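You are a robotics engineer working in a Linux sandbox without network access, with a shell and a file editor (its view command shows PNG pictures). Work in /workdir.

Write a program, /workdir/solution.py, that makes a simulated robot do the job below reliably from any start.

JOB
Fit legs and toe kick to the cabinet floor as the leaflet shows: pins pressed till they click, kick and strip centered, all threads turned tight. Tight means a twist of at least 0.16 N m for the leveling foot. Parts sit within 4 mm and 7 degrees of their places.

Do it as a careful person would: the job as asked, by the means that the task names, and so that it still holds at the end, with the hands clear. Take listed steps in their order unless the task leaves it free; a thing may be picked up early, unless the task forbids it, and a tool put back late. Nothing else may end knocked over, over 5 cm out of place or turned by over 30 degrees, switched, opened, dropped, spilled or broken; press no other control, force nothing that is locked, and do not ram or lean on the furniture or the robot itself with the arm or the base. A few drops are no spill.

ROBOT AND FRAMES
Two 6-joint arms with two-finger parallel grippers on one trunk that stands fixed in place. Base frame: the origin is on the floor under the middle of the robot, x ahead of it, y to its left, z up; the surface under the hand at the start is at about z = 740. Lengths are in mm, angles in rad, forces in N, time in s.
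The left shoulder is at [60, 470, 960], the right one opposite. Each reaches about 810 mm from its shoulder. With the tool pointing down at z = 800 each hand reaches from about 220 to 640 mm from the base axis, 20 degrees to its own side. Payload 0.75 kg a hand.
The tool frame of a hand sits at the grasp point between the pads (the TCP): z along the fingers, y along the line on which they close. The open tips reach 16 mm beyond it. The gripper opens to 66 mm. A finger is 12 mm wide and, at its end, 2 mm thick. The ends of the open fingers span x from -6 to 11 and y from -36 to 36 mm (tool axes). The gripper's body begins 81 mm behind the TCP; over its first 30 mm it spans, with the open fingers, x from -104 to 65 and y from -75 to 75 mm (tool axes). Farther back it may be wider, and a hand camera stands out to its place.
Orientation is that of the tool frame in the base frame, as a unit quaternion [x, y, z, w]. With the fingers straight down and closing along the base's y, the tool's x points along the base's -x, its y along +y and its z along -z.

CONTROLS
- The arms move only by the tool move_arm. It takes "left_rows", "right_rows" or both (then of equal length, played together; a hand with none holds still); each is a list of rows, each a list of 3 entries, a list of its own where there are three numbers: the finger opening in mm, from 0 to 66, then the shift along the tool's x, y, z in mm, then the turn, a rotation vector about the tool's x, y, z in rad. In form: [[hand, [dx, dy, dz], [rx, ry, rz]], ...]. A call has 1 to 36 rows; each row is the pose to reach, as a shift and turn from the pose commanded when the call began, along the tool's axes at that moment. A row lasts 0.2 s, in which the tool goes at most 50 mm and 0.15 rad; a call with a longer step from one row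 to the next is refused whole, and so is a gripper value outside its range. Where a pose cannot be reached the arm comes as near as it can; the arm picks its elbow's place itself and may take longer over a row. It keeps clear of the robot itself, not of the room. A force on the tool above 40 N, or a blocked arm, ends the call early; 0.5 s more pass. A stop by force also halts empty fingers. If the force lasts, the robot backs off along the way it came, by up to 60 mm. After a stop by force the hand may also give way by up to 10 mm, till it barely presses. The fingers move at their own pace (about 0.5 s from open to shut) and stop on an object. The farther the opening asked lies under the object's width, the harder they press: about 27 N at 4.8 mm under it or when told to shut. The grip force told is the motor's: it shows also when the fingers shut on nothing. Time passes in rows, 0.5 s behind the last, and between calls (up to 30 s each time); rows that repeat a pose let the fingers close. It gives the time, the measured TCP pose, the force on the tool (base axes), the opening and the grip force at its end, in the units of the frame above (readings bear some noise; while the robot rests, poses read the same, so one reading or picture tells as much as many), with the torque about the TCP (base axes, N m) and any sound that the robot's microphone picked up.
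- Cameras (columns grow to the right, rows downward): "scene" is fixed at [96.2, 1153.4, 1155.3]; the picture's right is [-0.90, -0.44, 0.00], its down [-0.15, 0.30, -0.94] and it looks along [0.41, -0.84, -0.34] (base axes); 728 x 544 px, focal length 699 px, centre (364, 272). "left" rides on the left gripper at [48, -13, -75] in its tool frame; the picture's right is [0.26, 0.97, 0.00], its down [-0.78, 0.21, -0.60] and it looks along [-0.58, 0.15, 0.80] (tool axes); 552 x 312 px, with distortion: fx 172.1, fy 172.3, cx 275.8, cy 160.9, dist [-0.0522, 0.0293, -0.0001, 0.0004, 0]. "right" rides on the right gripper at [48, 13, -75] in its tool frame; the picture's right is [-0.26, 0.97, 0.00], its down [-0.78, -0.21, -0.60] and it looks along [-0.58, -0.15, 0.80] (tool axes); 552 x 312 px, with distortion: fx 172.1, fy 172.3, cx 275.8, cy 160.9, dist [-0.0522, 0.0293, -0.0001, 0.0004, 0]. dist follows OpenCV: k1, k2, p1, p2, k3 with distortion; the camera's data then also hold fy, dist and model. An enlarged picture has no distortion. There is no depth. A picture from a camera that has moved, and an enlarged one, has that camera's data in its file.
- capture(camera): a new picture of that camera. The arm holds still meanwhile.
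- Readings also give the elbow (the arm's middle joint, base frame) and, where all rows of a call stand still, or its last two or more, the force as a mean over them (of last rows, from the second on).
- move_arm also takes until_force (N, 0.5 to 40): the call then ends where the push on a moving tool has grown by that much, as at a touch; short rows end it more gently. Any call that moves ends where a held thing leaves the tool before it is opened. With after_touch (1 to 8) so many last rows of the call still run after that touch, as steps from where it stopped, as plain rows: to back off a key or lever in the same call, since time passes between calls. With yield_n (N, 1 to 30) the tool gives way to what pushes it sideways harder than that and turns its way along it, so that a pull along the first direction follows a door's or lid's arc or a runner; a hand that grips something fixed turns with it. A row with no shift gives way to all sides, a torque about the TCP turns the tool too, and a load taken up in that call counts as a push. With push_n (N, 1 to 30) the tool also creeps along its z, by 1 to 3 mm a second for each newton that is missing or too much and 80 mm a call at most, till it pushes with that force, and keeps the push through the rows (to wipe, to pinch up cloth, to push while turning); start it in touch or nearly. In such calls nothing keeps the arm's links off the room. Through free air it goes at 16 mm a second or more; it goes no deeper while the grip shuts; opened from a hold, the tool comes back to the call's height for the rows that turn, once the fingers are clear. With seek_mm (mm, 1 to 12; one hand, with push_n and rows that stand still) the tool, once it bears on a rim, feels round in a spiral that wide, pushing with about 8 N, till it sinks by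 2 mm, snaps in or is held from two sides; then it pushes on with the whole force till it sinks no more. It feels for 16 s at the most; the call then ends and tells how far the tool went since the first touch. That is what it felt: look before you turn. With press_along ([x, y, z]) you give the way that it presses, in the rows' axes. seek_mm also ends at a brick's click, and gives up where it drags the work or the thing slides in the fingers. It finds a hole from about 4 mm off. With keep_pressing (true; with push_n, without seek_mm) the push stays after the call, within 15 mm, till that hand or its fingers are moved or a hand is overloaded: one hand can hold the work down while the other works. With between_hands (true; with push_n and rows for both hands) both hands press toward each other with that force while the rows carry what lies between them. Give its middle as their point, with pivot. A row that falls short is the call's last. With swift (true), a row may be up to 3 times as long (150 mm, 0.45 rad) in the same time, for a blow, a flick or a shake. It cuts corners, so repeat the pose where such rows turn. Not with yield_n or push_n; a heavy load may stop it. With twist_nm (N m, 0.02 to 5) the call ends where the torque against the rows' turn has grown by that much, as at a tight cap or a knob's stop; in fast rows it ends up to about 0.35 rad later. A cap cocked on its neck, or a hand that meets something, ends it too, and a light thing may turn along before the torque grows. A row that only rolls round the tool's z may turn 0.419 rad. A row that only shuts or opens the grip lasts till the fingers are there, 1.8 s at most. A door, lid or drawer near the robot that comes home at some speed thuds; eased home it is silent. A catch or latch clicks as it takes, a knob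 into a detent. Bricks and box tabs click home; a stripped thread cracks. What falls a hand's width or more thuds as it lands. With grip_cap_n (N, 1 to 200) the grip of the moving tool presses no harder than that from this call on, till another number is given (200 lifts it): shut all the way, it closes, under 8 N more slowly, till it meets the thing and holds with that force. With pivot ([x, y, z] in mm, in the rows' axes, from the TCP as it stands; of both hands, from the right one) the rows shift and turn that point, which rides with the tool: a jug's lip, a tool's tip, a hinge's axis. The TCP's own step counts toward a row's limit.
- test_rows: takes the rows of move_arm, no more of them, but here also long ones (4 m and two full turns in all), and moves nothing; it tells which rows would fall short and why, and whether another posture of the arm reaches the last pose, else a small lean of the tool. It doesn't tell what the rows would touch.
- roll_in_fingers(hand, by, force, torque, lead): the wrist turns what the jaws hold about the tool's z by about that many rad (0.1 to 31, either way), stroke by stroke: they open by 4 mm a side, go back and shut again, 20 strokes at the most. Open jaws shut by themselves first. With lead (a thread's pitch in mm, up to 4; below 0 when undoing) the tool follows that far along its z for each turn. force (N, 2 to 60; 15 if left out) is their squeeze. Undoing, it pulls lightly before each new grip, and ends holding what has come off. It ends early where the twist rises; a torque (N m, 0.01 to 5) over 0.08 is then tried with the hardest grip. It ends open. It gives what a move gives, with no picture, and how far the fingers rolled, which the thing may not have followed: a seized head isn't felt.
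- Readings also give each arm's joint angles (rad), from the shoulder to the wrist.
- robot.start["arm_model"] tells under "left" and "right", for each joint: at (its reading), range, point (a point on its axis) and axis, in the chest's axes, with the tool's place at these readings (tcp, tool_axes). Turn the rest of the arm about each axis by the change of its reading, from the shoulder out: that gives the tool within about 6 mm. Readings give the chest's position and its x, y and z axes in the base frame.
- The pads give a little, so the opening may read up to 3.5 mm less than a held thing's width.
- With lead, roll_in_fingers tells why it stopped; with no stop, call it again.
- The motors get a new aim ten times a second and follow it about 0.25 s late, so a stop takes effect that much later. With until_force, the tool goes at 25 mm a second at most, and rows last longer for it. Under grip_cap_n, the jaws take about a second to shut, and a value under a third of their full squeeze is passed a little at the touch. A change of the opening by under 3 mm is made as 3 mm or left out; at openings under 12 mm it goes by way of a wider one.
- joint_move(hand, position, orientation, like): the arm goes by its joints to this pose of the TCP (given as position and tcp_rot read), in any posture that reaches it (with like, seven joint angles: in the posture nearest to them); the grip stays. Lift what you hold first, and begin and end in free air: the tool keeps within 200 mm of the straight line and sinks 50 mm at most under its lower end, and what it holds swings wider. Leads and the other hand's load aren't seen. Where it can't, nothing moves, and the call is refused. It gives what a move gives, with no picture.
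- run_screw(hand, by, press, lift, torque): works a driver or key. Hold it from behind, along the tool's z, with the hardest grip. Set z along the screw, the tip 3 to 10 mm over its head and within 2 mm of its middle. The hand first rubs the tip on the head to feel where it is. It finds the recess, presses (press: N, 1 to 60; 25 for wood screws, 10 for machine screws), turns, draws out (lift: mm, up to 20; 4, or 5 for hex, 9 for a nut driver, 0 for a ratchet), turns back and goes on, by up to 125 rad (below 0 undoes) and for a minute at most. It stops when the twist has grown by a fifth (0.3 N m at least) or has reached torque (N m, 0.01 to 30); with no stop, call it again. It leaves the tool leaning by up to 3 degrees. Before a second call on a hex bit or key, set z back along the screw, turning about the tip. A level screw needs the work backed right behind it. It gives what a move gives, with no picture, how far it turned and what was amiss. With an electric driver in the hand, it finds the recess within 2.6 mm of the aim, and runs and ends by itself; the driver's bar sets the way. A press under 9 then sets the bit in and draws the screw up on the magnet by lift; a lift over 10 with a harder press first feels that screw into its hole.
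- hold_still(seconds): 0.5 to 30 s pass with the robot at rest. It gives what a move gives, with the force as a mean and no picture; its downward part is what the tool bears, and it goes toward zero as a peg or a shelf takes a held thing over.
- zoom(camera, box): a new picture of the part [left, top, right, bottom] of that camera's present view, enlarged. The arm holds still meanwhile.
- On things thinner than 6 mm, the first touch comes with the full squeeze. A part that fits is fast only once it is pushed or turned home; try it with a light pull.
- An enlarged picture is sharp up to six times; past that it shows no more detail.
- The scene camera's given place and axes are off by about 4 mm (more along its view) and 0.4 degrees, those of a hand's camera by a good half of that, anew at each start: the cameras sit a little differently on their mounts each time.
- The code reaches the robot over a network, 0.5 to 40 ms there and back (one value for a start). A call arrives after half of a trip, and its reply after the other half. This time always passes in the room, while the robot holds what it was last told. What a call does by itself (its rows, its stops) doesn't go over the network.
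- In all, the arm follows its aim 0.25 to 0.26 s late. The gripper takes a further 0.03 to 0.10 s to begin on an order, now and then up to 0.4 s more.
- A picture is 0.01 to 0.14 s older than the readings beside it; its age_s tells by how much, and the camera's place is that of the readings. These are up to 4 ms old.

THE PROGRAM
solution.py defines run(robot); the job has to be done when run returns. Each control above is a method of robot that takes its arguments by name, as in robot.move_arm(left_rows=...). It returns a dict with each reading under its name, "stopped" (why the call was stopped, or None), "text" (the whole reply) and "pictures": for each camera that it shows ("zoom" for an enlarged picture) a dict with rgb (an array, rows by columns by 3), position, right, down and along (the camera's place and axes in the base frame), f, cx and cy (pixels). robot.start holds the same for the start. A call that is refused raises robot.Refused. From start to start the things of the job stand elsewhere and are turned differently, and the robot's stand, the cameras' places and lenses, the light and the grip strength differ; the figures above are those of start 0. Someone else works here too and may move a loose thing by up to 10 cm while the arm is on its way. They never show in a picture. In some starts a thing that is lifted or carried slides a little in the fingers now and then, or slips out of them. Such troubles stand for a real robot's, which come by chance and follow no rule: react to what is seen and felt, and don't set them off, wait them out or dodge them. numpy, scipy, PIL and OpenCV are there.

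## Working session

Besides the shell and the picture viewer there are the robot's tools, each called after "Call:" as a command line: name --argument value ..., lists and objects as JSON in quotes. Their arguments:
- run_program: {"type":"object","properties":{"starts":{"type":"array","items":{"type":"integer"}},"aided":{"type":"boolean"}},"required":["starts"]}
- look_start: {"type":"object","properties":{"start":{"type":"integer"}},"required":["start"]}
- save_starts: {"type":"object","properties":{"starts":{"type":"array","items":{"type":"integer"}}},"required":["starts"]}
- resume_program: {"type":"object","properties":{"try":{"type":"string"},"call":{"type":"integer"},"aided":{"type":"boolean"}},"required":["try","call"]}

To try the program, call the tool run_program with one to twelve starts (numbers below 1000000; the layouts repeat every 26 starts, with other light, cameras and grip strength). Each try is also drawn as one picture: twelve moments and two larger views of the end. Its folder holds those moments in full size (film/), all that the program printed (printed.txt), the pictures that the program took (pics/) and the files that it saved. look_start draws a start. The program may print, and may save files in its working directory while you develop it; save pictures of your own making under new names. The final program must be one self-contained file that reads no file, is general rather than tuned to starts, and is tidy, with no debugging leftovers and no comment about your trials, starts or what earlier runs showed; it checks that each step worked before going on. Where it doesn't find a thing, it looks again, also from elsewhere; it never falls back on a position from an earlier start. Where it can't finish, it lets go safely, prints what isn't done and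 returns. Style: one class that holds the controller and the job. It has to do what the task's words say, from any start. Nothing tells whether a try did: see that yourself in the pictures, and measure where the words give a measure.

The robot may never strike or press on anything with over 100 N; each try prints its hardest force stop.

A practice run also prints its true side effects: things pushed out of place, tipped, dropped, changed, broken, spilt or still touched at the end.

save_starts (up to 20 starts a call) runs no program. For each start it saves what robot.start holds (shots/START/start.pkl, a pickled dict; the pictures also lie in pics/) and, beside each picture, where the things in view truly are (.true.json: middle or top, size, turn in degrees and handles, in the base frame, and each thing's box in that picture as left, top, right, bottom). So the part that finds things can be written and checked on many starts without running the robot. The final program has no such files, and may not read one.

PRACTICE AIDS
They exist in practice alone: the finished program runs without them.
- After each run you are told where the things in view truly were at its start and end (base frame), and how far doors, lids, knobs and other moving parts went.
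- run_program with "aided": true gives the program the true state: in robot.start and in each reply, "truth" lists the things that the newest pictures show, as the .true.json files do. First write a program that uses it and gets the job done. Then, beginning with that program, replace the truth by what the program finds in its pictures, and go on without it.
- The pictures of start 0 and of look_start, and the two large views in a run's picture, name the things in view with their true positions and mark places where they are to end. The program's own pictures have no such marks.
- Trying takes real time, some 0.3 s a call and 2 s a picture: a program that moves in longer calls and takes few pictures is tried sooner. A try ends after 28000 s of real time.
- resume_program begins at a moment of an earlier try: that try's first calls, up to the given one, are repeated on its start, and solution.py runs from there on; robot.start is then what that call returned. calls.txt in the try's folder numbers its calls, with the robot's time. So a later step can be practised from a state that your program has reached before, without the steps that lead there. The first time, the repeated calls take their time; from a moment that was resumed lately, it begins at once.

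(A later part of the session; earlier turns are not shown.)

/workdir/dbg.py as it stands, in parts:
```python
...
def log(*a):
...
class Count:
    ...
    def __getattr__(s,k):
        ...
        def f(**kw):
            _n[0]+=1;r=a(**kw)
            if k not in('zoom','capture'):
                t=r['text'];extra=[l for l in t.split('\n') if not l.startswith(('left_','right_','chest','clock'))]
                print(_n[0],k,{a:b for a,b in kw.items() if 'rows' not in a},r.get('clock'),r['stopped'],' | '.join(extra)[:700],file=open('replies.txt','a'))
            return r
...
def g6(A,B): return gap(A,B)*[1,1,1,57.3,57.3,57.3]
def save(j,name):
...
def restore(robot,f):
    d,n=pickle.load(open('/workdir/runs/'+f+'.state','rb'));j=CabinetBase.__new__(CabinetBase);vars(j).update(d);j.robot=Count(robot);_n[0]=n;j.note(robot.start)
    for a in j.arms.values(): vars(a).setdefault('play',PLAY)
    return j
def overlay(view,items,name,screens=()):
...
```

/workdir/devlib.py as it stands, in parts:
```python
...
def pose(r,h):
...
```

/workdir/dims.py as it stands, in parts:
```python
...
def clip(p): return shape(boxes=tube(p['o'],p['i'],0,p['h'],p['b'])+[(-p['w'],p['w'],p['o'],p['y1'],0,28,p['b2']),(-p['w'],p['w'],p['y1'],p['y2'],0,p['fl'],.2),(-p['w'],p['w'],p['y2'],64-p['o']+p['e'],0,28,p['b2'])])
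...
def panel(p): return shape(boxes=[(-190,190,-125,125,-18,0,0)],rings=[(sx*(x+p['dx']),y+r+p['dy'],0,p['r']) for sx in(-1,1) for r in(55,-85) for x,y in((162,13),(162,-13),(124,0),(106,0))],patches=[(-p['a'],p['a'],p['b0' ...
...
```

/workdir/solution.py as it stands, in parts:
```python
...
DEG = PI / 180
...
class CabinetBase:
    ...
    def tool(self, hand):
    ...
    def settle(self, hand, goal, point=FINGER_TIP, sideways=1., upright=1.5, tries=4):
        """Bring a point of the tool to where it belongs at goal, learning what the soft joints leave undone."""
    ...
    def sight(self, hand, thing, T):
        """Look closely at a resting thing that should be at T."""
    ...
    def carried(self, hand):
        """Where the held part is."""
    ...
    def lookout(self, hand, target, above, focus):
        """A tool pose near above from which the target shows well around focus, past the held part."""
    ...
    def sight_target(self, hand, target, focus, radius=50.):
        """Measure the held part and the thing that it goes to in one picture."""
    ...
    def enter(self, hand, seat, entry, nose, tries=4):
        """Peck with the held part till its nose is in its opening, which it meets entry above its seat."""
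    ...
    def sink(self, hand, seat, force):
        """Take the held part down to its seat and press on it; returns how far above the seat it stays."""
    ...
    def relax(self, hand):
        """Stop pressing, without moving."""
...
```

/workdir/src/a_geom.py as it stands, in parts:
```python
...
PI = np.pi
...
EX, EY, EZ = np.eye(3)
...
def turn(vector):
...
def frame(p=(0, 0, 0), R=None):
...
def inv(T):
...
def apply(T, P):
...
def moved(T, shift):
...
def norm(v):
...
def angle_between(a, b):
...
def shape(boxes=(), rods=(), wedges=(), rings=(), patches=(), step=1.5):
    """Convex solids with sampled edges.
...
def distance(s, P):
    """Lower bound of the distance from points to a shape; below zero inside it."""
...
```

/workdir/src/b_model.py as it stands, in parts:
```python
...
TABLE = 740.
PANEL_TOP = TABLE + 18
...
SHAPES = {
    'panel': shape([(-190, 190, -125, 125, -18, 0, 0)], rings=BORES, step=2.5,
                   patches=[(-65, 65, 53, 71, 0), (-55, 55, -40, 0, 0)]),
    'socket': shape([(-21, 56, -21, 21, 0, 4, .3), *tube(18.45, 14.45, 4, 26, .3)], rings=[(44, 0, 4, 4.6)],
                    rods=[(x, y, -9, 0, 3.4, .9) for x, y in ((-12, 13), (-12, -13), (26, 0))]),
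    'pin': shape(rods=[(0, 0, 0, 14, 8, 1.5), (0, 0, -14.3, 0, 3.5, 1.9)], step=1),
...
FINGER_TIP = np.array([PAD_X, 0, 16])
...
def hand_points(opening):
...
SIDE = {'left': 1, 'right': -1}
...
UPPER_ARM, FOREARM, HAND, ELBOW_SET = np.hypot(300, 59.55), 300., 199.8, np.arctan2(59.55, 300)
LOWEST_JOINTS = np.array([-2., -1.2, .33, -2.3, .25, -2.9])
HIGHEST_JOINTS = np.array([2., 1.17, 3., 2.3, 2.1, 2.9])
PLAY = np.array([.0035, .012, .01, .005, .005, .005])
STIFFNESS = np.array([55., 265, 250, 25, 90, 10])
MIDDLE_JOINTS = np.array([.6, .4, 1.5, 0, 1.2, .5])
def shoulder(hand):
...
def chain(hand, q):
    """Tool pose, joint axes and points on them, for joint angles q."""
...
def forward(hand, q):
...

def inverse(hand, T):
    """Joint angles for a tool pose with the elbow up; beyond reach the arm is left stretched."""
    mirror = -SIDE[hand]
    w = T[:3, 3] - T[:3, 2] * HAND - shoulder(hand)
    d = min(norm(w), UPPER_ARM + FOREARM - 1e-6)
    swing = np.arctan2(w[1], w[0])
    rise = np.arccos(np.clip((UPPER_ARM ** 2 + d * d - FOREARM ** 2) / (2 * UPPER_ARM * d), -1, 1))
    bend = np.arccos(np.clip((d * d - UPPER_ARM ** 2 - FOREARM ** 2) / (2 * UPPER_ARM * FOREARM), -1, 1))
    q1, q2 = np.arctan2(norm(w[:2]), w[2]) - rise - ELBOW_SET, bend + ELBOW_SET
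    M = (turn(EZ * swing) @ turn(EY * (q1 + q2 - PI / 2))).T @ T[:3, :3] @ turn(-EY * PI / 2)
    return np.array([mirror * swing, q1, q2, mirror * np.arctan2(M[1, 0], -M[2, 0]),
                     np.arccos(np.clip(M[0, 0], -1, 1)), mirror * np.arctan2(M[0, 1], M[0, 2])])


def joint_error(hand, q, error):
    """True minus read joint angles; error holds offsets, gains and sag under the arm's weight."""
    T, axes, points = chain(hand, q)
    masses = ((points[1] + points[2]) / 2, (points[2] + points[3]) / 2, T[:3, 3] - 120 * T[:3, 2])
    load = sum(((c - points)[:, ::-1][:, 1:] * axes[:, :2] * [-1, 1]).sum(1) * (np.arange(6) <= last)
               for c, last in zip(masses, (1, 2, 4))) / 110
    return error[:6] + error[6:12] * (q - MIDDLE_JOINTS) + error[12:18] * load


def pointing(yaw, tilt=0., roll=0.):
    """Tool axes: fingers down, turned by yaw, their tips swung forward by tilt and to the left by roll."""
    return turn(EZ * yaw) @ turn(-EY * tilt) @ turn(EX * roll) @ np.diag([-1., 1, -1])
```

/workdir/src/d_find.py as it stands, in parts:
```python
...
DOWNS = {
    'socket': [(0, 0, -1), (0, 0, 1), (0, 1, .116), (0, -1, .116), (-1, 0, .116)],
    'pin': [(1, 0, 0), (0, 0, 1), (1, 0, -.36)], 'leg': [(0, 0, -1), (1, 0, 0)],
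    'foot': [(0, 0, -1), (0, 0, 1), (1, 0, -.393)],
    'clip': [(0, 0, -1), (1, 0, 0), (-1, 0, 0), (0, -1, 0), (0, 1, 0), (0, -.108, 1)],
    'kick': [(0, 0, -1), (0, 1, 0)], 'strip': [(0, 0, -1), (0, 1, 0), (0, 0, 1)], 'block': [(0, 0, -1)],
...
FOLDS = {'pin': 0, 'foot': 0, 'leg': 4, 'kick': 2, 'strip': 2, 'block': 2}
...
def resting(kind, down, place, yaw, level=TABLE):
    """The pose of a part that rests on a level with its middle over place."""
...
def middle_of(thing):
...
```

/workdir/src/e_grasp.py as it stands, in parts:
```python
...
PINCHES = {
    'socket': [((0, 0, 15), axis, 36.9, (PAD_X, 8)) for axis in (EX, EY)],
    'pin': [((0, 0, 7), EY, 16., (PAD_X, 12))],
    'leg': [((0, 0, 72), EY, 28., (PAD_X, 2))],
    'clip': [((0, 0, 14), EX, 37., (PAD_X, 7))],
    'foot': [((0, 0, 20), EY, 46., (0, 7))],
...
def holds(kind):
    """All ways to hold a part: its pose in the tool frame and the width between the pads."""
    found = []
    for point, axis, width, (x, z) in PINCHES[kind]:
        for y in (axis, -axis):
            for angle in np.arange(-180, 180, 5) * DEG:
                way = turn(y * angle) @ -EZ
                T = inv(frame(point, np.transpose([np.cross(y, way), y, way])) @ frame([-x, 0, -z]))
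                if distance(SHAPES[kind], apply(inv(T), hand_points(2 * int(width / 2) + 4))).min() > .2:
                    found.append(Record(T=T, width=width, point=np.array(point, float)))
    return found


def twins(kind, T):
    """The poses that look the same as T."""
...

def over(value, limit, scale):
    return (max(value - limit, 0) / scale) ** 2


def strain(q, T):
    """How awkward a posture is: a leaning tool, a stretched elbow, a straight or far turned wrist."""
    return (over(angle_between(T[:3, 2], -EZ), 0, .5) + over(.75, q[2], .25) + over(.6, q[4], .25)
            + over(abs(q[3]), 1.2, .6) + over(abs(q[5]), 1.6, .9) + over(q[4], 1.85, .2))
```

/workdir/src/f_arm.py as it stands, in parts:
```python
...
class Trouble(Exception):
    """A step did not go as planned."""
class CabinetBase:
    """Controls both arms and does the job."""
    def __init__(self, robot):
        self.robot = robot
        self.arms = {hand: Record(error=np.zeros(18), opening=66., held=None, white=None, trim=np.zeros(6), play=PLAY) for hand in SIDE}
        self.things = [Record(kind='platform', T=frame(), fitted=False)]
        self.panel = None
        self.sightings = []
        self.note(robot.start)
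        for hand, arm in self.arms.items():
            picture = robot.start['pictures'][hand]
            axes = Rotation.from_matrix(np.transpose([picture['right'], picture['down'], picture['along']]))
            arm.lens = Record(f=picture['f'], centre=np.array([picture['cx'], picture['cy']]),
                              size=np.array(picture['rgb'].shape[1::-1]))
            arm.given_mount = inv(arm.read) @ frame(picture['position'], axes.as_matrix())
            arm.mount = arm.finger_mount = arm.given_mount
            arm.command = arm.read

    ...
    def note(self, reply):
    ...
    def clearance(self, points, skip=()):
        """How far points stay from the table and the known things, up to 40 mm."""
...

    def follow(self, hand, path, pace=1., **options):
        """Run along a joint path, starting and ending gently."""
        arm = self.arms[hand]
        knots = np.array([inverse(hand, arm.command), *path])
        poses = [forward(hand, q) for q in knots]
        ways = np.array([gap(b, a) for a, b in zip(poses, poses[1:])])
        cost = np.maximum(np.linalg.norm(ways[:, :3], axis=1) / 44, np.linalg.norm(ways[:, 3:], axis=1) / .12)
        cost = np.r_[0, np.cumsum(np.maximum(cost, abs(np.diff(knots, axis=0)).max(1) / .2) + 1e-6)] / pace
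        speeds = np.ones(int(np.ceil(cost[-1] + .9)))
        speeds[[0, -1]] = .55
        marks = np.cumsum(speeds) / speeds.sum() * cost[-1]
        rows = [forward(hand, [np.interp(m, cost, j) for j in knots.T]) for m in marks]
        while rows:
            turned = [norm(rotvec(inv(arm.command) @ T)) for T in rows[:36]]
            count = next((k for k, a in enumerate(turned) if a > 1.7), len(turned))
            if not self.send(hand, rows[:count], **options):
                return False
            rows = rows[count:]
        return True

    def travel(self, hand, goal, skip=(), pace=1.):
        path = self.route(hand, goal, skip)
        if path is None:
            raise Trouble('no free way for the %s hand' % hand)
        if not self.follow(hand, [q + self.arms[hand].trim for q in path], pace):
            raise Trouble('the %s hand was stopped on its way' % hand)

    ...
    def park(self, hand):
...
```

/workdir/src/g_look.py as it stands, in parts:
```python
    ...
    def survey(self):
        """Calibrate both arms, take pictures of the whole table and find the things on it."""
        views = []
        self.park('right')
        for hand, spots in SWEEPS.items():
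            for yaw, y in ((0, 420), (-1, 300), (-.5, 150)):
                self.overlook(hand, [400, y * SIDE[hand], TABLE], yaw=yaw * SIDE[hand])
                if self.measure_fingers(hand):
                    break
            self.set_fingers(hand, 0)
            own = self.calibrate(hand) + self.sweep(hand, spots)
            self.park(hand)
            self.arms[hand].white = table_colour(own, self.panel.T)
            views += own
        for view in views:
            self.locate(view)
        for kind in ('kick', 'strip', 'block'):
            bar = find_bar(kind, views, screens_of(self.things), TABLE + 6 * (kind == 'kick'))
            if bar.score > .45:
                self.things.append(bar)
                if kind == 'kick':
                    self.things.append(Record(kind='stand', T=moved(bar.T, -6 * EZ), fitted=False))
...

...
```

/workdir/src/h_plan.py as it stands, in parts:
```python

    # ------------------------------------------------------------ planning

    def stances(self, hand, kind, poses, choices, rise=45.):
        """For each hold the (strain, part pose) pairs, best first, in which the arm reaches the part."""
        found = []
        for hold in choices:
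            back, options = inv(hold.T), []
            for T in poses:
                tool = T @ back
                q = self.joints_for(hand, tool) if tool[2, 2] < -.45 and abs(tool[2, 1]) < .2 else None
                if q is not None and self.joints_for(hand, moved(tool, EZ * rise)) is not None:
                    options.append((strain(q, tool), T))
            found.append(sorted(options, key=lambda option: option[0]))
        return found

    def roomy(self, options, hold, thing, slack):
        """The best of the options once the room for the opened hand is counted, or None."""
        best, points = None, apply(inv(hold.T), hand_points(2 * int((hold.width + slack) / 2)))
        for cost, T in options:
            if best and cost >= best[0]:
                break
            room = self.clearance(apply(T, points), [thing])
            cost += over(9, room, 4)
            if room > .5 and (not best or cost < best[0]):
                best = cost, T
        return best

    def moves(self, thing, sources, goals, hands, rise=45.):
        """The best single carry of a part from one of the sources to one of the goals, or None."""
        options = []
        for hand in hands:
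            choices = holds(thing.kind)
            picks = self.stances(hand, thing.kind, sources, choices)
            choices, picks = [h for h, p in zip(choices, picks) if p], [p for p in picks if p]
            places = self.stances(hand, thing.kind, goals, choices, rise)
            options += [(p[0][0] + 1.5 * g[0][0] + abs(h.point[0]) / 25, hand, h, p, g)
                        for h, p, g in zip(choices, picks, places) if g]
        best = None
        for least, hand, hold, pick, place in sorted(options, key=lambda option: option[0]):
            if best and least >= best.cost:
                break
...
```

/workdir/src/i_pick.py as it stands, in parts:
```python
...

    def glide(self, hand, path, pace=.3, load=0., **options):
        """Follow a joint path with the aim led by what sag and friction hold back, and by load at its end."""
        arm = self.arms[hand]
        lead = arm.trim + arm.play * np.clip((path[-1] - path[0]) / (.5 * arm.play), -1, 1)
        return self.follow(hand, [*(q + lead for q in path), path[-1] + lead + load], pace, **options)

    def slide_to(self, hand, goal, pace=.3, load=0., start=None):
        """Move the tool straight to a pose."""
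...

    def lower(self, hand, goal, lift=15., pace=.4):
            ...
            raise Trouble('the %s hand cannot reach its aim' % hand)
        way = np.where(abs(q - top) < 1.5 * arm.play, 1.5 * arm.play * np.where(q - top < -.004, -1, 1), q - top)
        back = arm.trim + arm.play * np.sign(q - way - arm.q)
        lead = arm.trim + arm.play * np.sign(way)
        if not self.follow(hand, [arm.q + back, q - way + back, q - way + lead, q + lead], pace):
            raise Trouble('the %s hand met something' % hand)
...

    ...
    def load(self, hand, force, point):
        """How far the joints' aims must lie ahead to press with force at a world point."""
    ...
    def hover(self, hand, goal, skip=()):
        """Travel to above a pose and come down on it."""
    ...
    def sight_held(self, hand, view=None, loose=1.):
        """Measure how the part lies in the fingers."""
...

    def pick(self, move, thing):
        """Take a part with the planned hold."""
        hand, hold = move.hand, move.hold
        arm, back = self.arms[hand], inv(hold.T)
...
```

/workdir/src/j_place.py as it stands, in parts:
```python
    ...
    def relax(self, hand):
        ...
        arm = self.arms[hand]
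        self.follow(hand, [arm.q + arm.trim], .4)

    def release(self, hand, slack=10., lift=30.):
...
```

```bash
cd /workdir
python3 - <<'E'
import re
p='/workdir/src/b_model.py';s=open(p).read()
a=s.index('def inverse(hand, T):');b=s.index('def pointing(')
s=s[:a]+'''def inverse(hand, T):
    """Joint angles for tool poses with the elbow up; beyond reach the arm is left stretched."""
    mirror = -SIDE[hand]
    x, y, z = np.moveaxis(T[..., :3, 3] - T[..., :3, 2] * HAND - shoulder(hand), -1, 0)
    d = np.clip(np.sqrt(x * x + y * y + z * z), 50, UPPER_ARM + FOREARM - 1e-6)
    swing = np.arctan2(y, x)
    rise = np.arccos((UPPER_ARM ** 2 + d * d - FOREARM ** 2) / (2 * UPPER_ARM * d))
    bend = np.arccos((d * d - UPPER_ARM ** 2 - FOREARM ** 2) / (2 * UPPER_ARM * FOREARM))
    q1, q2 = np.arctan2(np.hypot(x, y), z) - rise - ELBOW_SET, bend + ELBOW_SET
    c, s, cp, sp = np.cos(swing), np.sin(swing), np.sin(q1 + q2), -np.cos(q1 + q2)
    axes = np.moveaxis(np.array([[c * cp, s * cp, -sp], [-s, c, 0 * c], [c * sp, s * sp, cp]]), (0, 1), (-2, -1))
    M = axes @ T[..., :3, :3]
    return np.stack([mirror * swing, q1, q2, mirror * np.arctan2(M[..., 1, 2], -M[..., 2, 2]),
                     np.arccos(np.clip(M[..., 0, 2], -1, 1)), mirror * np.arctan2(M[..., 0, 1], -M[..., 0, 0])], -1)


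def weight_on(hand, q):
    """The torque of the arm's own weight on each joint, to scale."""
    T, axes, points = chain(hand, q)
    masses = ((points[1] + points[2]) / 2, (points[2] + points[3]) / 2, T[:3, 3] - 120 * T[:3, 2])
    return sum(((c - points)[:, 1::-1] * axes[:, :2] * [-1, 1]).sum(1) * (np.arange(6) <= last)
               for c, last in zip(masses, (1, 2, 4))) / 110


def joint_error(hand, q, error):
    """True minus read joint angles; error holds offsets, gains and sag under the arm's weight."""
    return error[:6] + error[6:12] * (q - MIDDLE_JOINTS) + error[12:18] * weight_on(hand, q)


'''+s[b:]
s=s.replace("PLAY = np.array([.0035, .012, .01, .005, .005, .005])\n","PLAY = np.array([2.7, 6.3, 7, 3, 3.5, 2.5]) / 1000\nPLAY_UNDER_WEIGHT = np.array([0, .9, 0, 0, 0, 0]) / 1000\nSAG = np.array([0, -2.3, -2.2, -12, -6, 0]) / 1000\n")
open(p,'w').write(s)
E
cat > t4.py <<'E'
exec(open('dv.py').read())
import time
rng=np.random.default_rng(0);Q=rng.uniform(LOWEST_JOINTS+[0,.5,0,0,0,0],HIGHEST_JOINTS-[0,0,.8,0,0,0],(200,6))
for h in SIDE:
    T=np.array([forward(h,q) for q in Q]);e=abs(inverse(h,T)-Q).max(1);print((e<1e-6).mean(),abs(inverse(h,T[3])-Q[3]).max())
t=time.time();[inverse(h,T[3]) for _ in range(1000)];print(time.time()-t)
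t=time.time();[joint_error(h,Q[3],np.ones(18)) for _ in range(1000)];print(time.time()-t)
for k in PINCHES: print(k,len(holds(k)))
print(len(hand_points(30)))
E
python3 t4.py
```

```text
0.98 1.27675647831893e-15
0.98 1.27675647831893e-15
0.0367891788482666
0.09381341934204102
socket 139
pin 144
leg 144
clip 144
foot 144
kick 146
strip 216
791
```

```bash
cd /workdir; python3 - <<'E'
p='/workdir/src/e_grasp.py';s=open(p).read()
a=s.index('def over(')
s=s[:a]+'''def over(value, limit, scale):
    return (np.maximum(value - limit, 0) / scale) ** 2


def strain(q, T):
    """How awkward postures are: a leaning tool, a stretched elbow, a straight or far turned wrist."""
    q = np.moveaxis(q, -1, 0)
    return (over(np.arccos(np.clip(-T[..., 2, 2], -1, 1)), 0, .5) + over(.8, q[2], .22) + over(.6, q[4], .25)
            + over(abs(q[3]), 1.2, .6) + over(abs(q[5]), 1.6, .9) + over(q[4], 1.85, .2))


def cheapest_stops(cost, extra):
    """The cheapest way from the first row's place to the second's, by way of up to two of the other rows.

    cost tells how hard each hold (column) is at each place, extra is the price of a further carry.
    Returns the total and the (place, hold) pairs at which the part is taken and set down.
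    """
    holding, trail, best = cost[0], [[(0, h)] for h in range(cost.shape[1])], (np.inf, [])
    for carries in range(3 if len(cost) > 2 else 1):
        if carries:
            lying = holding + cost[2:]
            again = lying.min(1)[:, None] + cost[2:] + extra
            came = lying.argmin(1)
            trail = [trail[came[r]] + [(r + 2, came[r]), (r + 2, h)] for h, r in enumerate(again.argmin(0))]
            holding = again.min(0)
        total = holding + cost[1]
        if total.min() < best[0]:
            best = total.min(), trail[total.argmin()] + [(1, total.argmin())]
        if best[0] < (carries + 1) * extra:
            break
    return best
'''
open(p,'w').write(s)

p='/workdir/src/f_arm.py';s=open(p).read()
s=s.replace("white=None, trim=np.zeros(6), play=PLAY) for hand in SIDE}","white=None, trim=np.zeros(6))\n                     for hand in SIDE}")
s=s.replace('''    def follow(self, hand, path,''','''    def lead(self, hand, q, direction=0.):
        """How far the joints' aims must lie ahead of q, against sag and against friction in a direction."""
        weight = weight_on(hand, q)
        return self.arms[hand].trim + SAG * weight + (PLAY + PLAY_UNDER_WEIGHT * abs(weight)) * direction

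    def resync(self, hand):
        """Make the commanded pose, which no reading tells, a known one. The hand has to be in free air."""
        arm = self.arms[hand]
        goal = forward(hand, arm.q + self.lead(hand, arm.q))
        self.note(self.robot.joint_move(hand=hand, position=goal[:3, 3].tolist(), like=np.insert(arm.q, 2, 0).tolist(),
                                        orientation=Rotation.from_matrix(goal[:3, :3]).as_quat().tolist()))
        arm.command = goal

    def follow(self, hand, path,''')
s=s.replace('''        if not self.follow(hand, [q + self.arms[hand].trim for q in path], pace):''','''        self.arms[hand].trim *= max(.3, 1 - norm(path[-1] - self.arms[hand].q))
        if not self.follow(hand, [q + self.lead(hand, q) for q in path], pace):''')
open(p,'w').write(s)

p='/workdir/src/g_look.py';s=open(p).read()
s=s.replace('''        views = []
        self.park('right')
''','''        views = []
        for hand in SIDE:
            self.resync(hand)
        self.park('right')
''')
open(p,'w').write(s)

open('/workdir/src/h_plan.py','w').write('''
    # ------------------------------------------------------------ planning

    def hardness(self, hand, tools, rise=45.):
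        """The strain of the arm at tool poses; infinite where it can't get there from rise above."""
        high, offset = tools.copy(), self.arms[hand].error[:6]
        high[..., 2, 3] += rise
        able = (tools[..., 2, 2] < -.45) & (abs(tools[..., 2, 1]) < .2)
        for T in (high, tools):
            true = inverse(hand, T)
            q = true - offset
            able &= ((q > LOWEST_JOINTS + .02) & (q < HIGHEST_JOINTS - .02)).all(-1) & (true[..., 2] > LOWEST_JOINTS[2])
        return np.where(able, strain(q, tools), np.inf)

    def crowding(self, tool, opening, skip):
        """The price of little room for the hand at a pose."""
        points = apply(tool, hand_points(2 * int(opening / 2)))
        near = np.linalg.norm(points - apply(tool, FINGER_TIP), axis=1) < opening / 2 + 25
        tips, body = self.clearance(points[near], skip), self.clearance(points[~near], skip)
        return over(5, tips, 4) + over(12, body, 4) if tips > 0 and body > 3 else np.inf

    def rests(self, thing, goal):
        """Poses, grouped by looks, in which a part can be set down at free places."""
        kind, s = thing.kind, SHAPES[thing.kind]
        spots = np.array([[x, y, TABLE] for x in range(275, 640, 25) for y in range(-300, 630, 25)], float)
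        edge = distance(SHAPES['panel'], apply(inv(self.panel.T), spots + 9 * EZ) * [1, 1, 0] - 9 * EZ)
        local = abs(apply(inv(self.panel.T), spots)[:, :2])
        inside = (local < SHAPES['panel'].high[:2] - s.radius).all(1)
        spots[inside, 2] = PANEL_TOP
        room = np.min([distance(SHAPES[t.kind], apply(inv(t.T), spots + EZ * z)) for t in self.things
                       if t is not thing and t is not self.panel for z in (3, 14)], 0)
        room = np.where(inside, room, np.minimum(room, edge + 10))
        need = norm((s.high - s.low)[:2]) / 2 + 26
        spots, room = spots[room > need], np.minimum(room[room > need], need + 40)
        reach = [np.linalg.norm(spots - shoulder(hand), axis=1) for hand in SIDE]
        chosen = []
        for far, count in ((np.maximum(*reach), 8), (np.linalg.norm(spots - middle_of(thing), axis=1) / 2, 4),
                           (np.linalg.norm(spots - goal[:3, 3], axis=1) / 2, 4)):
            chosen += list(np.argsort(far - room)[:count])
        down = DOWNS[kind][0]
        folds = (FOLDS.get(kind, 1) or 24) if down[2] < 0 else 1
        return [[resting(kind, down, spot, 2 * PI * (k / 24 + n / folds), spot[2]) for n in range(folds)]
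                for spot in spots[np.unique(chosen)] for k in range(24 // folds)]

    def plan(self, thing, goals, rise, relay=True):
        """The first carry on the easiest way of a part to one of the goals, or None.

        Where one carry can't do it, the part is set down on the way and taken anew, maybe by the other hand.
        """
        places = [twins(thing.kind, thing.T), goals] + (self.rests(thing, goals[0]) if relay else [])
        poses, first = np.concatenate(places), np.cumsum([0] + [len(place) for place in places])
        choices = [(hand, hold) for hand in SIDE for hold in holds(thing.kind)]
        backs = np.array([inv(hold.T) for hold in holds(thing.kind)])
        rises = np.where(np.arange(len(poses)) < first[1], 45, rise)[:, None]
        usable = (poses[:, None, 2, :3] * backs[:, :3, 2]).sum(-1) < -.45
        cost = np.full((len(poses), 2, len(backs)), np.inf)
        p, h = np.nonzero(usable)
        for k, hand in enumerate(SIDE):
            cost[p, k, h] = self.hardness(hand, poses[p] @ backs[h], rises[p, 0])
        cost = cost.reshape(len(poses), -1)
        cost[first[1]:first[2]] = 1.5 * cost[first[1]:first[2]] + [hold.price for _, hold in choices]
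        least, checked = np.minimum.reduceat(cost, first[:-1]), set()
        while True:
            total, stops = cheapest_stops(least, 3.)
            stances = [(first[n] + cost[first[n]:first[n + 1], h].argmin(), n, h) for n, h in stops]
            if checked.issuperset(stances):
                break
            for p, n, h in set(stances) - checked:
                hold = choices[h][1]
                cost[p, h] += self.crowding(poses[p] @ inv(hold.T), hold.width + (8 if n == 1 else 14), [thing])
                least[n, h] = cost[first[n]:first[n + 1], h].min()
            checked.update(stances)
        if not stances:
            return None
        hand, hold = choices[stances[0][2]]
        return Record(cost=total, thing=thing, hand=hand, hold=hold, source=poses[stances[0][0]],
                      goal=poses[stances[1][0]], last=len(stances) == 2)

    def easiest(self, tools, opening, skip=()):
        """The hand and the pose, out of some tool poses, that are the easiest."""
        best = np.inf, None, None
        for hand in SIDE:
            cost = self.hardness(hand, np.array(tools))
            for k in np.argsort(cost):
                if cost[k] < best[0]:
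                    best = min(best, (cost[k] + self.crowding(tools[k], opening, skip), hand, tools[k]), key=lambda b: b[0])
        if best[1] is None:
            raise Trouble('no hand reaches the place')
        return best[1:]
''')
p='/workdir/src/e_grasp.py';s=open(p).read()
s=s.replace("found.append(Record(T=T, width=width, point=np.array(point, float)))","found.append(Record(T=T, width=width, point=np.array(point, float), price=abs(point[0]) / 25))")
open(p,'w').write(s)

p='/workdir/src/i_pick.py';s=open(p).read()
a=s.index('    def glide(');b=s.index('    def slide_to(')
s=s[:a]+'''    def glide(self, hand, path, pace=.3, load=0., **options):
        """Follow a joint path with the aim led by what sag and friction hold back, and by load at its end."""
        lead = self.lead(hand, path[-1], np.clip((path[-1] - path[0]) / (.5 * PLAY), -1, 1))
        return self.follow(hand, [*(q + lead for q in path), path[-1] + lead + load], pace, **options)

'''+s[b:]
a=s.index('        way = np.where(abs(q - top)');b=s.index("        if not self.follow(hand, [arm.q + back")
s=s[:a]+'''        way = np.where(abs(q - top) < 2.5 * PLAY, 2.5 * PLAY * np.where(q - top < -.004, -1, 1), q - top)
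        back, lead = self.lead(hand, q, np.sign(q - way - arm.q)), self.lead(hand, q, np.sign(way))
'''+s[b:]
s=s.replace("    def pick(self, move, thing):","    def pick(self, move):").replace("hand, hold = move.hand, move.hold","hand, hold, thing = move.hand, move.hold, move.thing")
open(p,'w').write(s)
p='/workdir/src/j_place.py';s=open(p).read()
s=s.replace("self.follow(hand, [arm.q + arm.trim], .4)","self.follow(hand, [arm.q + self.lead(hand, arm.q)], .4)")
s+='''    def put_down(self, hand, goal):
        """Set the held part down on a free place."""
        held = self.arms[hand].held
        self.hover(hand, moved(goal, EZ * 12) @ inv(held.T))
        if self.sight_held(hand).score < .45:
            raise Trouble('the %s does not lie in the fingers as it did' % held.thing.kind)
        self.slide_to(hand, goal @ inv(held.T), .2, self.load(hand, -4 * EZ, goal[:3, 3]))
        self.release(hand, 14)
        held.thing.T = moved(goal, (held.thing.T - goal)[:3, 3] * [1, 1, 0])
'''
open(p,'w').write(s)
p='/workdir/dbg.py';s=open(p).read()
s=s.replace("    for a in j.arms.values(): vars(a).setdefault('play',PLAY)\n","")
open(p,'w').write(s)
E
cat > off.py <<'E'
# offline: load a state without a robot
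import glob,os,sys
os.chdir('/workdir/tmp')
exec(''.join(open(f).read() for f in sorted(glob.glob('/workdir/src/[a-y]_*.py')))+open('/workdir/dbg.py').read())
def state(f):
    d,n=pickle.load(open('/workdir/runs/'+f+'.state','rb'));j=CabinetBase.__new__(CabinetBase);vars(j).update(d);return j
def tilt(T): return round(np.degrees(angle_between(T[:3,2],-EZ)))
def show(m): return m and (round(float(m.cost),1),m.hand,tilt(m.source@inv(m.hold.T)),tilt(m.goal@inv(m.hold.T)),m.last,m.goal[:3,3].round())
E
cat > t5.py <<'E'
exec(open('off.py').read())
j=state('018_start0/sockets')
S=sorted([t for t in j.things if t.kind=='socket'],key=lambda t:t.slot)
for kind,rel,rise in (('pin',frame([44,0,4]),45),('leg',frame([0,0,4]),52),('foot',frame([0,0,94]),42)):
  for t in j.things:
    if t.kind==kind:
        print(kind,middle_of(t),t.T[:3,2])
        for s in S:
            t0=time.time();m=j.plan(t,twins(kind,s.T@rel),rise);print('   ',show(m),round(time.time()-t0,2))
E
python3 t5.py
```

```text
pin [680.2 459.7 748. ] [-1.  -0.2  0. ]
    (11.8, 'left', 10, 10, False, array([350., -50., 748.])) 1.56
    (11.8, 'left', 10, 10, False, array([350., -50., 748.])) 1.99
    (11.8, 'left', 10, 10, False, array([350., -50., 748.])) 1.06
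    (11.8, 'left', 10, 10, False, array([350., -50., 748.])) 1.49
pin [376.3 662.3 748. ] [1.  0.3 0. ]
    (9.5, 'left', 40, 50, True, array([473., 302., 762.])) 0.26
    (8.8, 'left', 40, 50, True, array([460.,  93., 762.])) 0.13
    (10.7, 'left', 40, 50, True, array([332., 314., 761.])) 0.51
    (9.5, 'left', 40, 50, True, array([320., 103., 761.])) 0.34
pin [577.3 718.8 754.1] [ 0. -0. -1.]
    (18.5, 'left', 50, 40, False, array([475., 225., 766.])) 1.55
    (18.6, 'left', 50, 40, False, array([450., 200., 766.])) 1.58
    (18.9, 'left', 45, 45, False, array([350., 225., 766.])) 1.71
    (18.7, 'left', 45, 45, False, array([350., 175., 766.])) 2.02
pin [521.7 541.1 748. ] [-0.9 -0.5  0. ]
    (11.5, 'left', 5, 5, False, array([350., -50., 748.])) 1.7
    (11.4, 'left', 0, 0, False, array([475., 175., 766.])) 1.85
    (11.5, 'left', 5, 5, False, array([350., -50., 748.])) 1.14
    (11.5, 'left', 5, 5, False, array([350., -50., 748.])) 2.06
leg [ 630.8 -144.5  791. ] [0. 0. 1.]
    (4.6, 'right', 25, 25, False, array([275., -25., 740.])) 0.15
    (2.7, 'right', 25, 25, True, array([457.,  49., 763.])) 0.07
    (4.6, 'right', 25, 25, False, array([275., -25., 740.])) 0.09
    (1.9, 'right', 25, 25, True, array([317.,  60., 761.])) 0.06
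leg [587.8 -87.3 791. ] [0. 0. 1.]
    (5.5, 'right', 25, 25, False, array([275., -25., 740.])) 0.07
    (3.5, 'right', 30, 30, True, array([457.,  49., 763.])) 0.07
    (5.5, 'right', 25, 25, False, array([275., -25., 740.])) 0.07
    (2.9, 'right', 25, 25, True, array([317.,  60., 761.])) 0.07
leg [ 471.  -189.3  791. ] [0. 0. 1.]
    (3.0, 'right', 0, 0, False, array([275., -25., 740.])) 0.07
    (2.6, 'right', 25, 25, True, array([457.,  49., 763.])) 0.07
    (3.0, 'right', 0, 0, False, array([275., -25., 740.])) 0.07
    (0.1, 'right', 5, 5, True, array([317.,  60., 761.])) 0.06
leg [480.5 -91.3 791. ] [0. 0. 1.]
    (3.0, 'right', 0, 0, False, array([275., -25., 740.])) 0.07
    (2.6, 'right', 25, 25, True, array([457.,  49., 763.])) 0.05
    (3.0, 'right', 0, 0, False, array([275., -25., 740.])) 0.06
    (0.1, 'right', 5, 5, True, array([317.,  60., 761.])) 0.06
foot [ 548.5 -165.9  752. ] [0. 0. 1.]
    (3.8, 'right', 0, 0, False, array([375., -50., 740.])) 0.27
    (3.1, 'right', 30, 30, True, array([457.,  49., 853.])) 0.13
    (3.8, 'right', 0, 0, False, array([375., -50., 740.])) 0.2
    (2.1, 'right', 5, 5, True, array([317.,  60., 851.])) 0.26
foot [ 598.  -267.4  752. ] [0. 0. 1.]
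    (3.3, 'right', 0, 0, False, array([375., -50., 740.])) 0.07
    (1.9, 'right', 25, 25, True, array([457.,  49., 853.])) 0.07
    (3.3, 'right', 0, 0, False, array([375., -50., 740.])) 0.07
    (0.3, 'right', 5, 5, True, array([317.,  60., 851.])) 0.06
foot [ 292.6 -260.1  752. ] [0. 0. 1.]
    (3.3, 'right', 0, 0, False, array([375., -50., 740.])) 0.07
    (2.3, 'right', 25, 25, True, array([457.,  49., 853.])) 0.06
    (3.3, 'right', 0, 0, False, array([375., -50., 740.])) 0.07
    (0.3, 'right', 5, 5, True, array([317.,  60., 851.])) 0.06
foot [ 311.7 -103.2  752. ] [0. 0. 1.]
    (0.7, 'left', 15, 15, True, array([476., 346., 852.])) 0.06
    (0.7, 'left', 15, 15, True, array([457.,  49., 853.])) 0.06
    (0.7, 'left', 15, 15, True, array([336., 358., 851.])) 0.06
    (0.3, 'right', 5, 5, True, array([317.,  60., 851.])) 0.05
```

```bash
cd /workdir; cat > explib.py <<'E'
def bring(j,kind,target,rel,entry,focus,only=None):
    while True:
        seat=target.T@rel
        cand=[only] if only else [t for t in j.things if t.kind==kind and not t.fitted]
        M=[m for t in cand for m in [j.plan(t,twins(kind,seat),entry+30,False)] if m]
        if not M or min(m.cost for m in M)>(11 if kind=='pin' else 3): M=[m for t in cand for m in [j.plan(t,twins(kind,seat),entry+30)] if m]
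        m=min(M,key=lambda m:m.cost);t=only=m.thing
        log('PLAN',kind,m.hand,float(m.cost),m.last,'tilt',np.degrees(angle_between((m.source@inv(m.hold.T))[:3,2],-EZ)),np.degrees(angle_between((m.goal@inv(m.hold.T))[:3,2],-EZ)))
        if not j.pick(m): continue
        if m.last: break
        j.put_down(m.hand,m.goal)
    h=m.hand;arm=j.arms[h];rel=inv(target.T)@m.goal
    f=apply(target.T@rel,focus)
    j.hover(h,j.lookout(h,target,moved(target.T@rel,EZ*(entry+12))@inv(arm.held.T),f))
    seat=j.sight_target(h,target,f)@rel
    j.hover(h,moved(seat,EZ*(entry+10))@inv(arm.held.T))
    return h,t,seat
def kinds(j,kind): return sorted([t for t in j.things if t.kind==kind and t.fitted],key=lambda t:t.slot)
E
cat > build.sh <<'E'
#!/bin/bash
# usage: build.sh [experiment file]   (no argument: the final program)
cd /workdir
if [ -n "$1" ]; then cat src/[a-y]_*.py dbg.py explib.py $1 > solution.py; else cat src/[a-z]_*.py > solution.py; fi
python3 -m py_compile solution.py && rm -rf __pycache__/solution*
E
cat > exp.py <<'E'
def run(robot):
    j=restore(robot,'018_start0/sockets');SHOW[0]=True
    for h in SIDE: j.arms[h].trim=np.zeros(6);j.resync(h)
    S=kinds(j,'socket')
    h,t,seat=bring(j,'pin',S[1],frame([44,0,4]),14.3,[0,0,0]);a=j.arms[h];save(j,'pinhover')
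    log('enter',j.enter(h,seat,14.3,[0,0,-14.3]))
    log('sink',j.sink(h,seat,6),a.force,g6(j.carried(h),seat))
    j.sight_held(h);log(g6(j.carried(h),seat))
    j.release(h);t.fitted=True;t.slot=1
    r,v=j.sight(h,t,t.T);log('pin height',g6(r.T,seat));save(j,'pinset')
    top=apply(seat,[0,0,14])
    h,T=j.easiest([frame(top,pointing(y*DEG,ti*DEG))@frame(-FINGER_TIP) for y in range(-180,180,15) for ti in (0,-12,12,-24,24)],0,[t]);a=j.arms[h];a.opening=0
    j.hover(h,moved(T,EZ*28));r,v=j.sight(h,t,r.T);T=moved(T,(r.T-seat)[:3,3]*[1,1,0])
    log('pin height',g6(r.T,seat))
    j.settle(h,moved(T,EZ*(r.T[2,3]-seat[2,3]+4)));
    for F in (0,4,8,12,16,20,24,28):
        j.slide_to(h,T,.2,j.load(h,-F*EZ,top),start=moved(T,EZ*5));log(F,g6(j.tool(h),T),a.force,a.reply.get('sound'))
    j.relax(h);j.rise(h,28);r,v=j.sight(h,t,seat)
    print(a.reply.keys())
E
./build.sh exp.py
```

```text
(no output)
```

Call:
resume_program --try "018_start0" --call 178

```text
start 0: the program ran to its end; ended at 282 s after 42 calls; force stops 0; side effects: none; picture: runs/021_start0/film.png
truly, at the start (base frame, mm): cabinet floor panel middle [410.0, 203.0, 749.0], turned -94.0 degrees; leg socket middle [308.0, 474.0, 757.0], turned 5.0 degrees; square leg middle [484.0, -93.0, 791.0], turned -161.0 degrees; leg socket middle [422.0, 544.0, 757.0], turned 14.0 degrees; square leg middle [633.0, -152.0, 791.0], turned 103.0 degrees; leg socket middle [519.0, 468.0, 757.0], turned 13.0 degrees; square leg middle [473.0, -192.0, 791.0], turned -84.0 degrees; leg socket middle [630.0, 665.0, 757.0], turned 98.0 degrees; square leg middle [590.0, -90.0, 791.0], turned -6.0 degrees; toe kick clip middle [723.0, 585.0, 754.0], turned -84.0 degrees; toe kick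 clip middle [583.0, 562.0, 754.0], turned -179.0 degrees; toe kick middle [649.0, 125.0, 786.0], turned -84.0 degrees; sealing strip middle [577.0, 203.0, 748.0], turned -90.0 degrees; locking pin middle [521.0, 545.0, 748.0], turned -152.0 degrees; leveling foot middle [551.0, -169.0, 752.0], turned -69.0 degrees; locking pin middle [680.0, 464.0, 748.0], turned -171.0 degrees
truly, at the end (base frame, mm): cabinet floor panel middle [411.0, 202.0, 749.0], turned -94.0 degrees; leg socket middle [336.0, 341.0, 766.0], turned -94.0 degrees; square leg middle [484.0, -93.0, 791.0], turned -161.0 degrees; leg socket middle [475.0, 330.0, 766.0], turned -94.0 degrees; square leg middle [633.0, -152.0, 791.0], turned 103.0 degrees; leg socket middle [456.0, 66.0, 767.0], turned 86.0 degrees; square leg middle [473.0, -192.0, 791.0], turned -84.0 degrees; leg socket middle [317.0, 77.0, 766.0], turned 86.0 degrees; square leg middle [590.0, -90.0, 791.0], turned -6.0 degrees; toe kick clip middle [723.0, 585.0, 754.0], turned -84.0 degrees; toe kick clip middle [583.0, 562.0, 754.0], turned -179.0 degrees; toe kick middle [649.0, 125.0, 786.0], turned -84.0 degrees; sealing strip middle [577.0, 203.0, 748.0], turned -90.0 degrees; locking pin middle [521.0, 545.0, 748.0], turned -152.0 degrees; leveling foot middle [551.0, -169.0, 752.0], turned -69.0 degrees; locking pin middle [680.0, 464.0, 748.0], turned -171.0 degrees
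dict_keys(['stopped', 'text', 'clock', 'left_position', 'left_tcp_rot', 'left_force', 'left_wrist_torque', 'left_opening', 'left_grasp_force', 'left_joint angles', 'left_elbow', 'right_position', 'right_tcp_rot', 'right_force', 'right_wrist_torque', 'right_opening', 'right_grasp_force', 'right_joint angles', 'right_elbow', "left joints allow a turn about the tool's z of", 'chest position', 'chest axes', 'pictures'])
```

```bash
cd /workdir; cat runs/021_start0/log.txt; grep -i -E "sound|click|stop" runs/021_start0/replies.txt | cut -c1-300 | head
```

```text
[ 392 #180] PLAN pin left 8.78 True tilt 40.0 50.08
[ 406 #183]   fit pin 0.73 97 [ 1.2  0.2 -3.5 -0.4  1.5  0.8] sd [1 1 6 7 5 3]
[ 417 #186] settle [-0.1  0.6 -2.2] trim [ 3. 10. -3.  4. -8.  6.]
[ 419 #187] set_fingers 0 -> 14.4
[ 425 #189]   fit pin 0.82 62 [ 1.6  0.3 -1.8 -0.1  0.2  0.1] sd [1 1 3 7 5 6]
[ 448 #193]   fit pin 0.84 62 [-0.1  0.  -0.1 -0.1 -0.6  0.1] sd [2 1 5 7 8 7]
[ 448 #193]   fit socket 0.8 267 [-1.6 -1.  -0.5  0.2  0.   0. ] sd [1 2 1 1 2 1]
[ 455 #195] STATE pinhover
[ 470 #197] settle [ 0.1 -0.4 -0.6] trim [-2.  5. -6. -2.  6. -1.]
[ 490 #199]   peck [ -0.8   0.2 -11.8] -3.8 [-7.   4.5  4.9]
[ 490 #199] enter True
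[ 504 #200] sink 1.59 [-8.1  4.5 13.3] [ 0.7 -0.1  1.6 -0.1 -0.1 -0.8]
[ 505 #201]   fit pin 0.45 63 [ 0.4  0.2 -0.5  0.   2.7 -0.1] sd [3 2 6 7 7 6]
[ 505 #201] [ 0.7  0.   1.5  2.2 -1.4 -0.9]
[ 521 #203] set_fingers 26.0 -> 26.5
[ 525 #205]   fit pin 0.85 76 [-0.4  0.8  0.4  0.1  0.4  0.9] sd [ 2  4  2  6  6 49]
[ 525 #205] pin height [ 0.5  1.1  2.   2.3 -1.1 -0. ]
[ 525 #205] STATE pinset
[ 535 #208]   fit pin 0.89 66 [-0.5 -0.2 -1.1 -0.3  0.4  0.5] sd [ 1  1  5  6  5 49]
[ 535 #208] pin height [ 0.1  0.9  0.8  2.1 -0.8  0.5]
[ 537 #209] settle [-0.3 -0.6 -0.6] trim [-3.  4. -8.  4.  7. -9.]
[ 542 #210] 0 [-0.9  1.5  1.   0.5  0.3 -0.3] [-7.9  7.2  6.1] None
[ 553 #211] 4 [ 0.   0.6  0.8  0.2  0.2 -0.3] [-4.4  3.9  9.4] None
[ 569 #212] 8 [ 0.3  0.5 -0.1  0.2  0.5 -0.2] [-3.6  4.  12.9] None
[ 587 #213] 12 [-0.4  0.9 -0.9  0.2  0.4 -0. ] [ 0.6  0.7 20. ] None
[ 608 #214] 16 [-0.4  1.2 -1.1  0.2  0.4  0.1] [ 1.4  0.3 22.3] None
[ 632 #215] 20 [-0.3  1.2 -1.2  0.3  0.5 -0.4] [ 2.9 -3.3 28.8] None
[ 660 #216] 24 [-0.3  1.3 -1.2  0.   0.4 -0.4] [-3.9  3.3 30. ] None
[ 690 #217] 28 [-0.4  1.5 -1.5  0.2  0.5 -0.4] [ 1.3 -1.1 35.8] None
[ 707 #220]   fit pin 0.9 61 [ 0.2  0.5 -0.5 -0.   0.  -0. ] sd [ 1  2  5  6  5 50]
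```

```bash
cd /workdir; tail -22 runs/021_start0/replies.txt | cut -c1-420; python3 mont.py tmp/m.jpg 3 0.55 runs/021_start0/ov/*.jpg; ls runs/021_start0/ov
```

```text
195 move_arm {} 248.5 None left joints allow a turn about the tool's z of: [1.047, -5.061]
196 move_arm {} 249.9 None left joints allow a turn about the tool's z of: [1.047, -5.061]
197 move_arm {} 251.2 None left joints allow a turn about the tool's z of: [1.047, -5.061]
198 move_arm {} 252.8 None left joints allow a turn about the tool's z of: [0.873, -5.061]
199 move_arm {} 253.7 None left joints allow a turn about the tool's z of: [0.873, -5.061]
200 move_arm {} 255.1 None left joints allow a turn about the tool's z of: [0.873, -5.061]
202 move_arm {} 256.3 None left joints allow a turn about the tool's z of: [0.873, -5.061]
203 move_arm {} 257.2 None left joints allow a turn about the tool's z of: [0.873, -5.061]
204 move_arm {} 258.4 None left joints allow a turn about the tool's z of: [1.047, -5.061]
206 move_arm {} 260.8 None left joints allow a turn about the tool's z of: [1.396, -4.538]
207 move_arm {} 262.2 None left joints allow a turn about the tool's z of: [1.396, -4.538]
209 move_arm {} 263.4 None left joints allow a turn about the tool's z of: [1.396, -4.538]
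210 move_arm {} 264.3 None left joints allow a turn about the tool's z of: [1.396, -4.538]
211 move_arm {} 265.5 None left joints allow a turn about the tool's z of: [1.396, -4.538]
212 move_arm {} 267.0 None left joints allow a turn about the tool's z of: [1.396, -4.538] | heard: snap
213 move_arm {} 268.8 None left joints allow a turn about the tool's z of: [1.396, -4.538]
214 move_arm {} 270.9 None left joints allow a turn about the tool's z of: [1.396, -4.538]
215 move_arm {} 273.3 None left joints allow a turn about the tool's z of: [1.396, -4.538]
216 move_arm {} 276.0 None left joints allow a turn about the tool's z of: [1.396, -4.538]
217 move_arm {} 279.0 None left joints allow a turn about the tool's z of: [1.396, -4.538]
218 move_arm {} 280.3 None left joints allow a turn about the tool's z of: [1.396, -4.538]
219 move_arm {} 281.5 None left joints allow a turn about the tool's z of: [1.396, -4.538]
0183_pin.jpg
0189_pin.jpg
0193_pin.jpg
0193_socket.jpg
0201_pin.jpg
0205_pin.jpg
0208_pin.jpg
0220_pin.jpg
```

View /workdir/tmp/m.jpg

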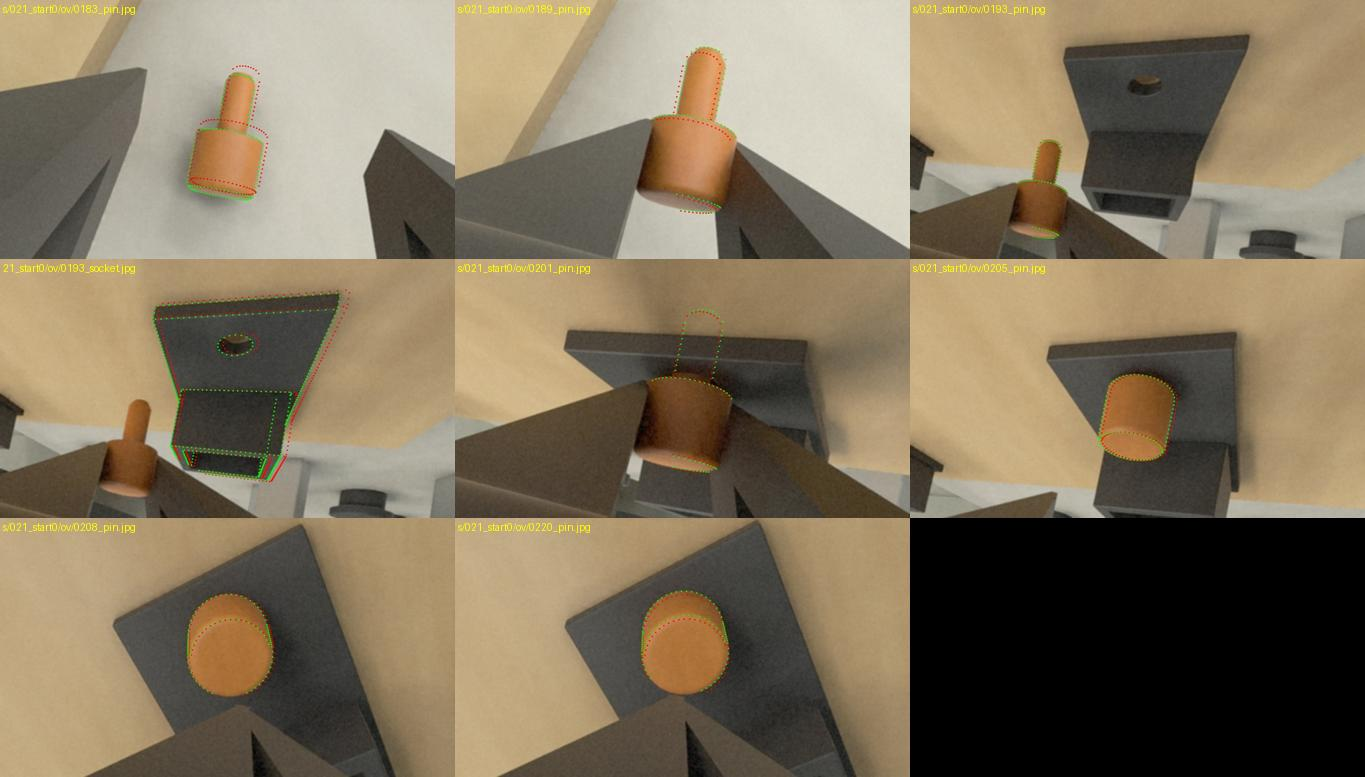

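```bash
cd /workdir; for r in 019_start0 019_start5 020_start5 021_start0; do stat -c '%w %y %n' runs/$r/log.txt runs/$r/replies.txt | cut -c12-19,48-55,72-; done; ps aux --sort=-%cpu | head -5 | cut -c1-200; nproc; grep -n "heard" -r runs/021_start0/*.txt | head -3
```

```text
10:31:4410:31:44 runs/019_start0/log.txt
10:31:5110:42:29 runs/019_start0/replies.txt
10:31:4510:31:45 runs/019_start5/log.txt
10:31:5110:42:28 runs/019_start5/replies.txt
10:46:4110:56:18 runs/020_start5/log.txt
10:46:4710:56:18 runs/020_start5/replies.txt
10:59:4711:11:34 runs/021_start0/log.txt
11:06:1711:11:33 runs/021_start0/replies.txt
USER       PID %CPU %MEM    VSZ   RSS TTY      STAT START   TIME COMMAND
root         1  0.2  0.3  65064 13124 ?        S<Ll 08:36   0:26 /process_api --firecracker-init --addr 0.0.0.0:2024 --max-ws-buffer-size 32768 --block-local-connections --log-vsock-port 5002 --contro
root      1843  0.2  0.0      0     0 ?        I    09:30   0:16 [kdamond.0]
root      2513  0.0  0.0      0     0 ?        I    09:51   0:00 [kworker/0:1-virtio_vsock]
2
runs/021_start0/replies.txt:28:212 move_arm {} 267.0 None left joints allow a turn about the tool's z of: [1.396, -4.538] | heard: snap
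```

```bash
cd /workdir; python3 - <<'E'
p='/workdir/explib.py';s=open(p).read()
s=s.replace("    j.hover(h,moved(seat,EZ*(entry+10))@inv(arm.held.T))\n","    j.travel(h,moved(seat,EZ*(entry+19))@inv(arm.held.T))\n").replace("(entry+12))","(entry+(20 if kind=='clip' else 12)))")
open(p,'w').write(s)
p='/workdir/dbg.py';s=open(p).read()
s=s.replace("if not l.startswith(('left_','right_','chest','clock'))]","if not l.startswith(('left_','right_','chest','clock','left joints','right joints'))]\n                if extra: log('TEXT',k,' | '.join(extra)[:400])")
open(p,'w').write(s)
E
cat > exp.py <<'E'
def run(robot):
    j=restore(robot,'018_start0/sockets');SHOW[0]=True
    for h in SIDE: j.arms[h].trim=np.zeros(6);j.resync(h)
    S=kinds(j,'socket')
    for k in (1,0):
        h,t,seat=bring(j,'leg',S[k],frame([0,0,4]),22,[0,0,22]);a=j.arms[h]
        log('enter',j.enter(h,seat,22,[0,0,0]))
        for F in (5,20)[:1+k]: log('sink',F,j.sink(h,seat,F),a.force,g6(j.carried(h),seat))
        j.release(h);t.fitted=True;t.slot=k
        r,v=j.sight(h,t,seat);t.T=r.T;save(j,f'leg{k}')
    L=kinds(j,'leg')
    for k in (0,1):
        rel=min([frame([0,0,22],turn(EZ*n*PI/2)) for n in range(4)],key=lambda r:angle_between((L[k].T@r)[:3,1],j.panel.T[:3,1]))
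        h,t,seat=bring(j,'clip',L[k],rel,68,[0,0,68]);a=j.arms[h]
        log('enter',j.enter(h,seat,68,[0,0,0]))
        for F in (5,15)[:2-k]: log('sink',F,j.sink(h,seat,F),a.force,g6(j.carried(h),seat))
        j.release(h,lift=80);t.fitted=True;t.slot=k
        r,v=j.sight(h,t,seat);t.T=r.T;save(j,f'clip{k}')
E
./build.sh exp.py
```

```text
(no output)
```

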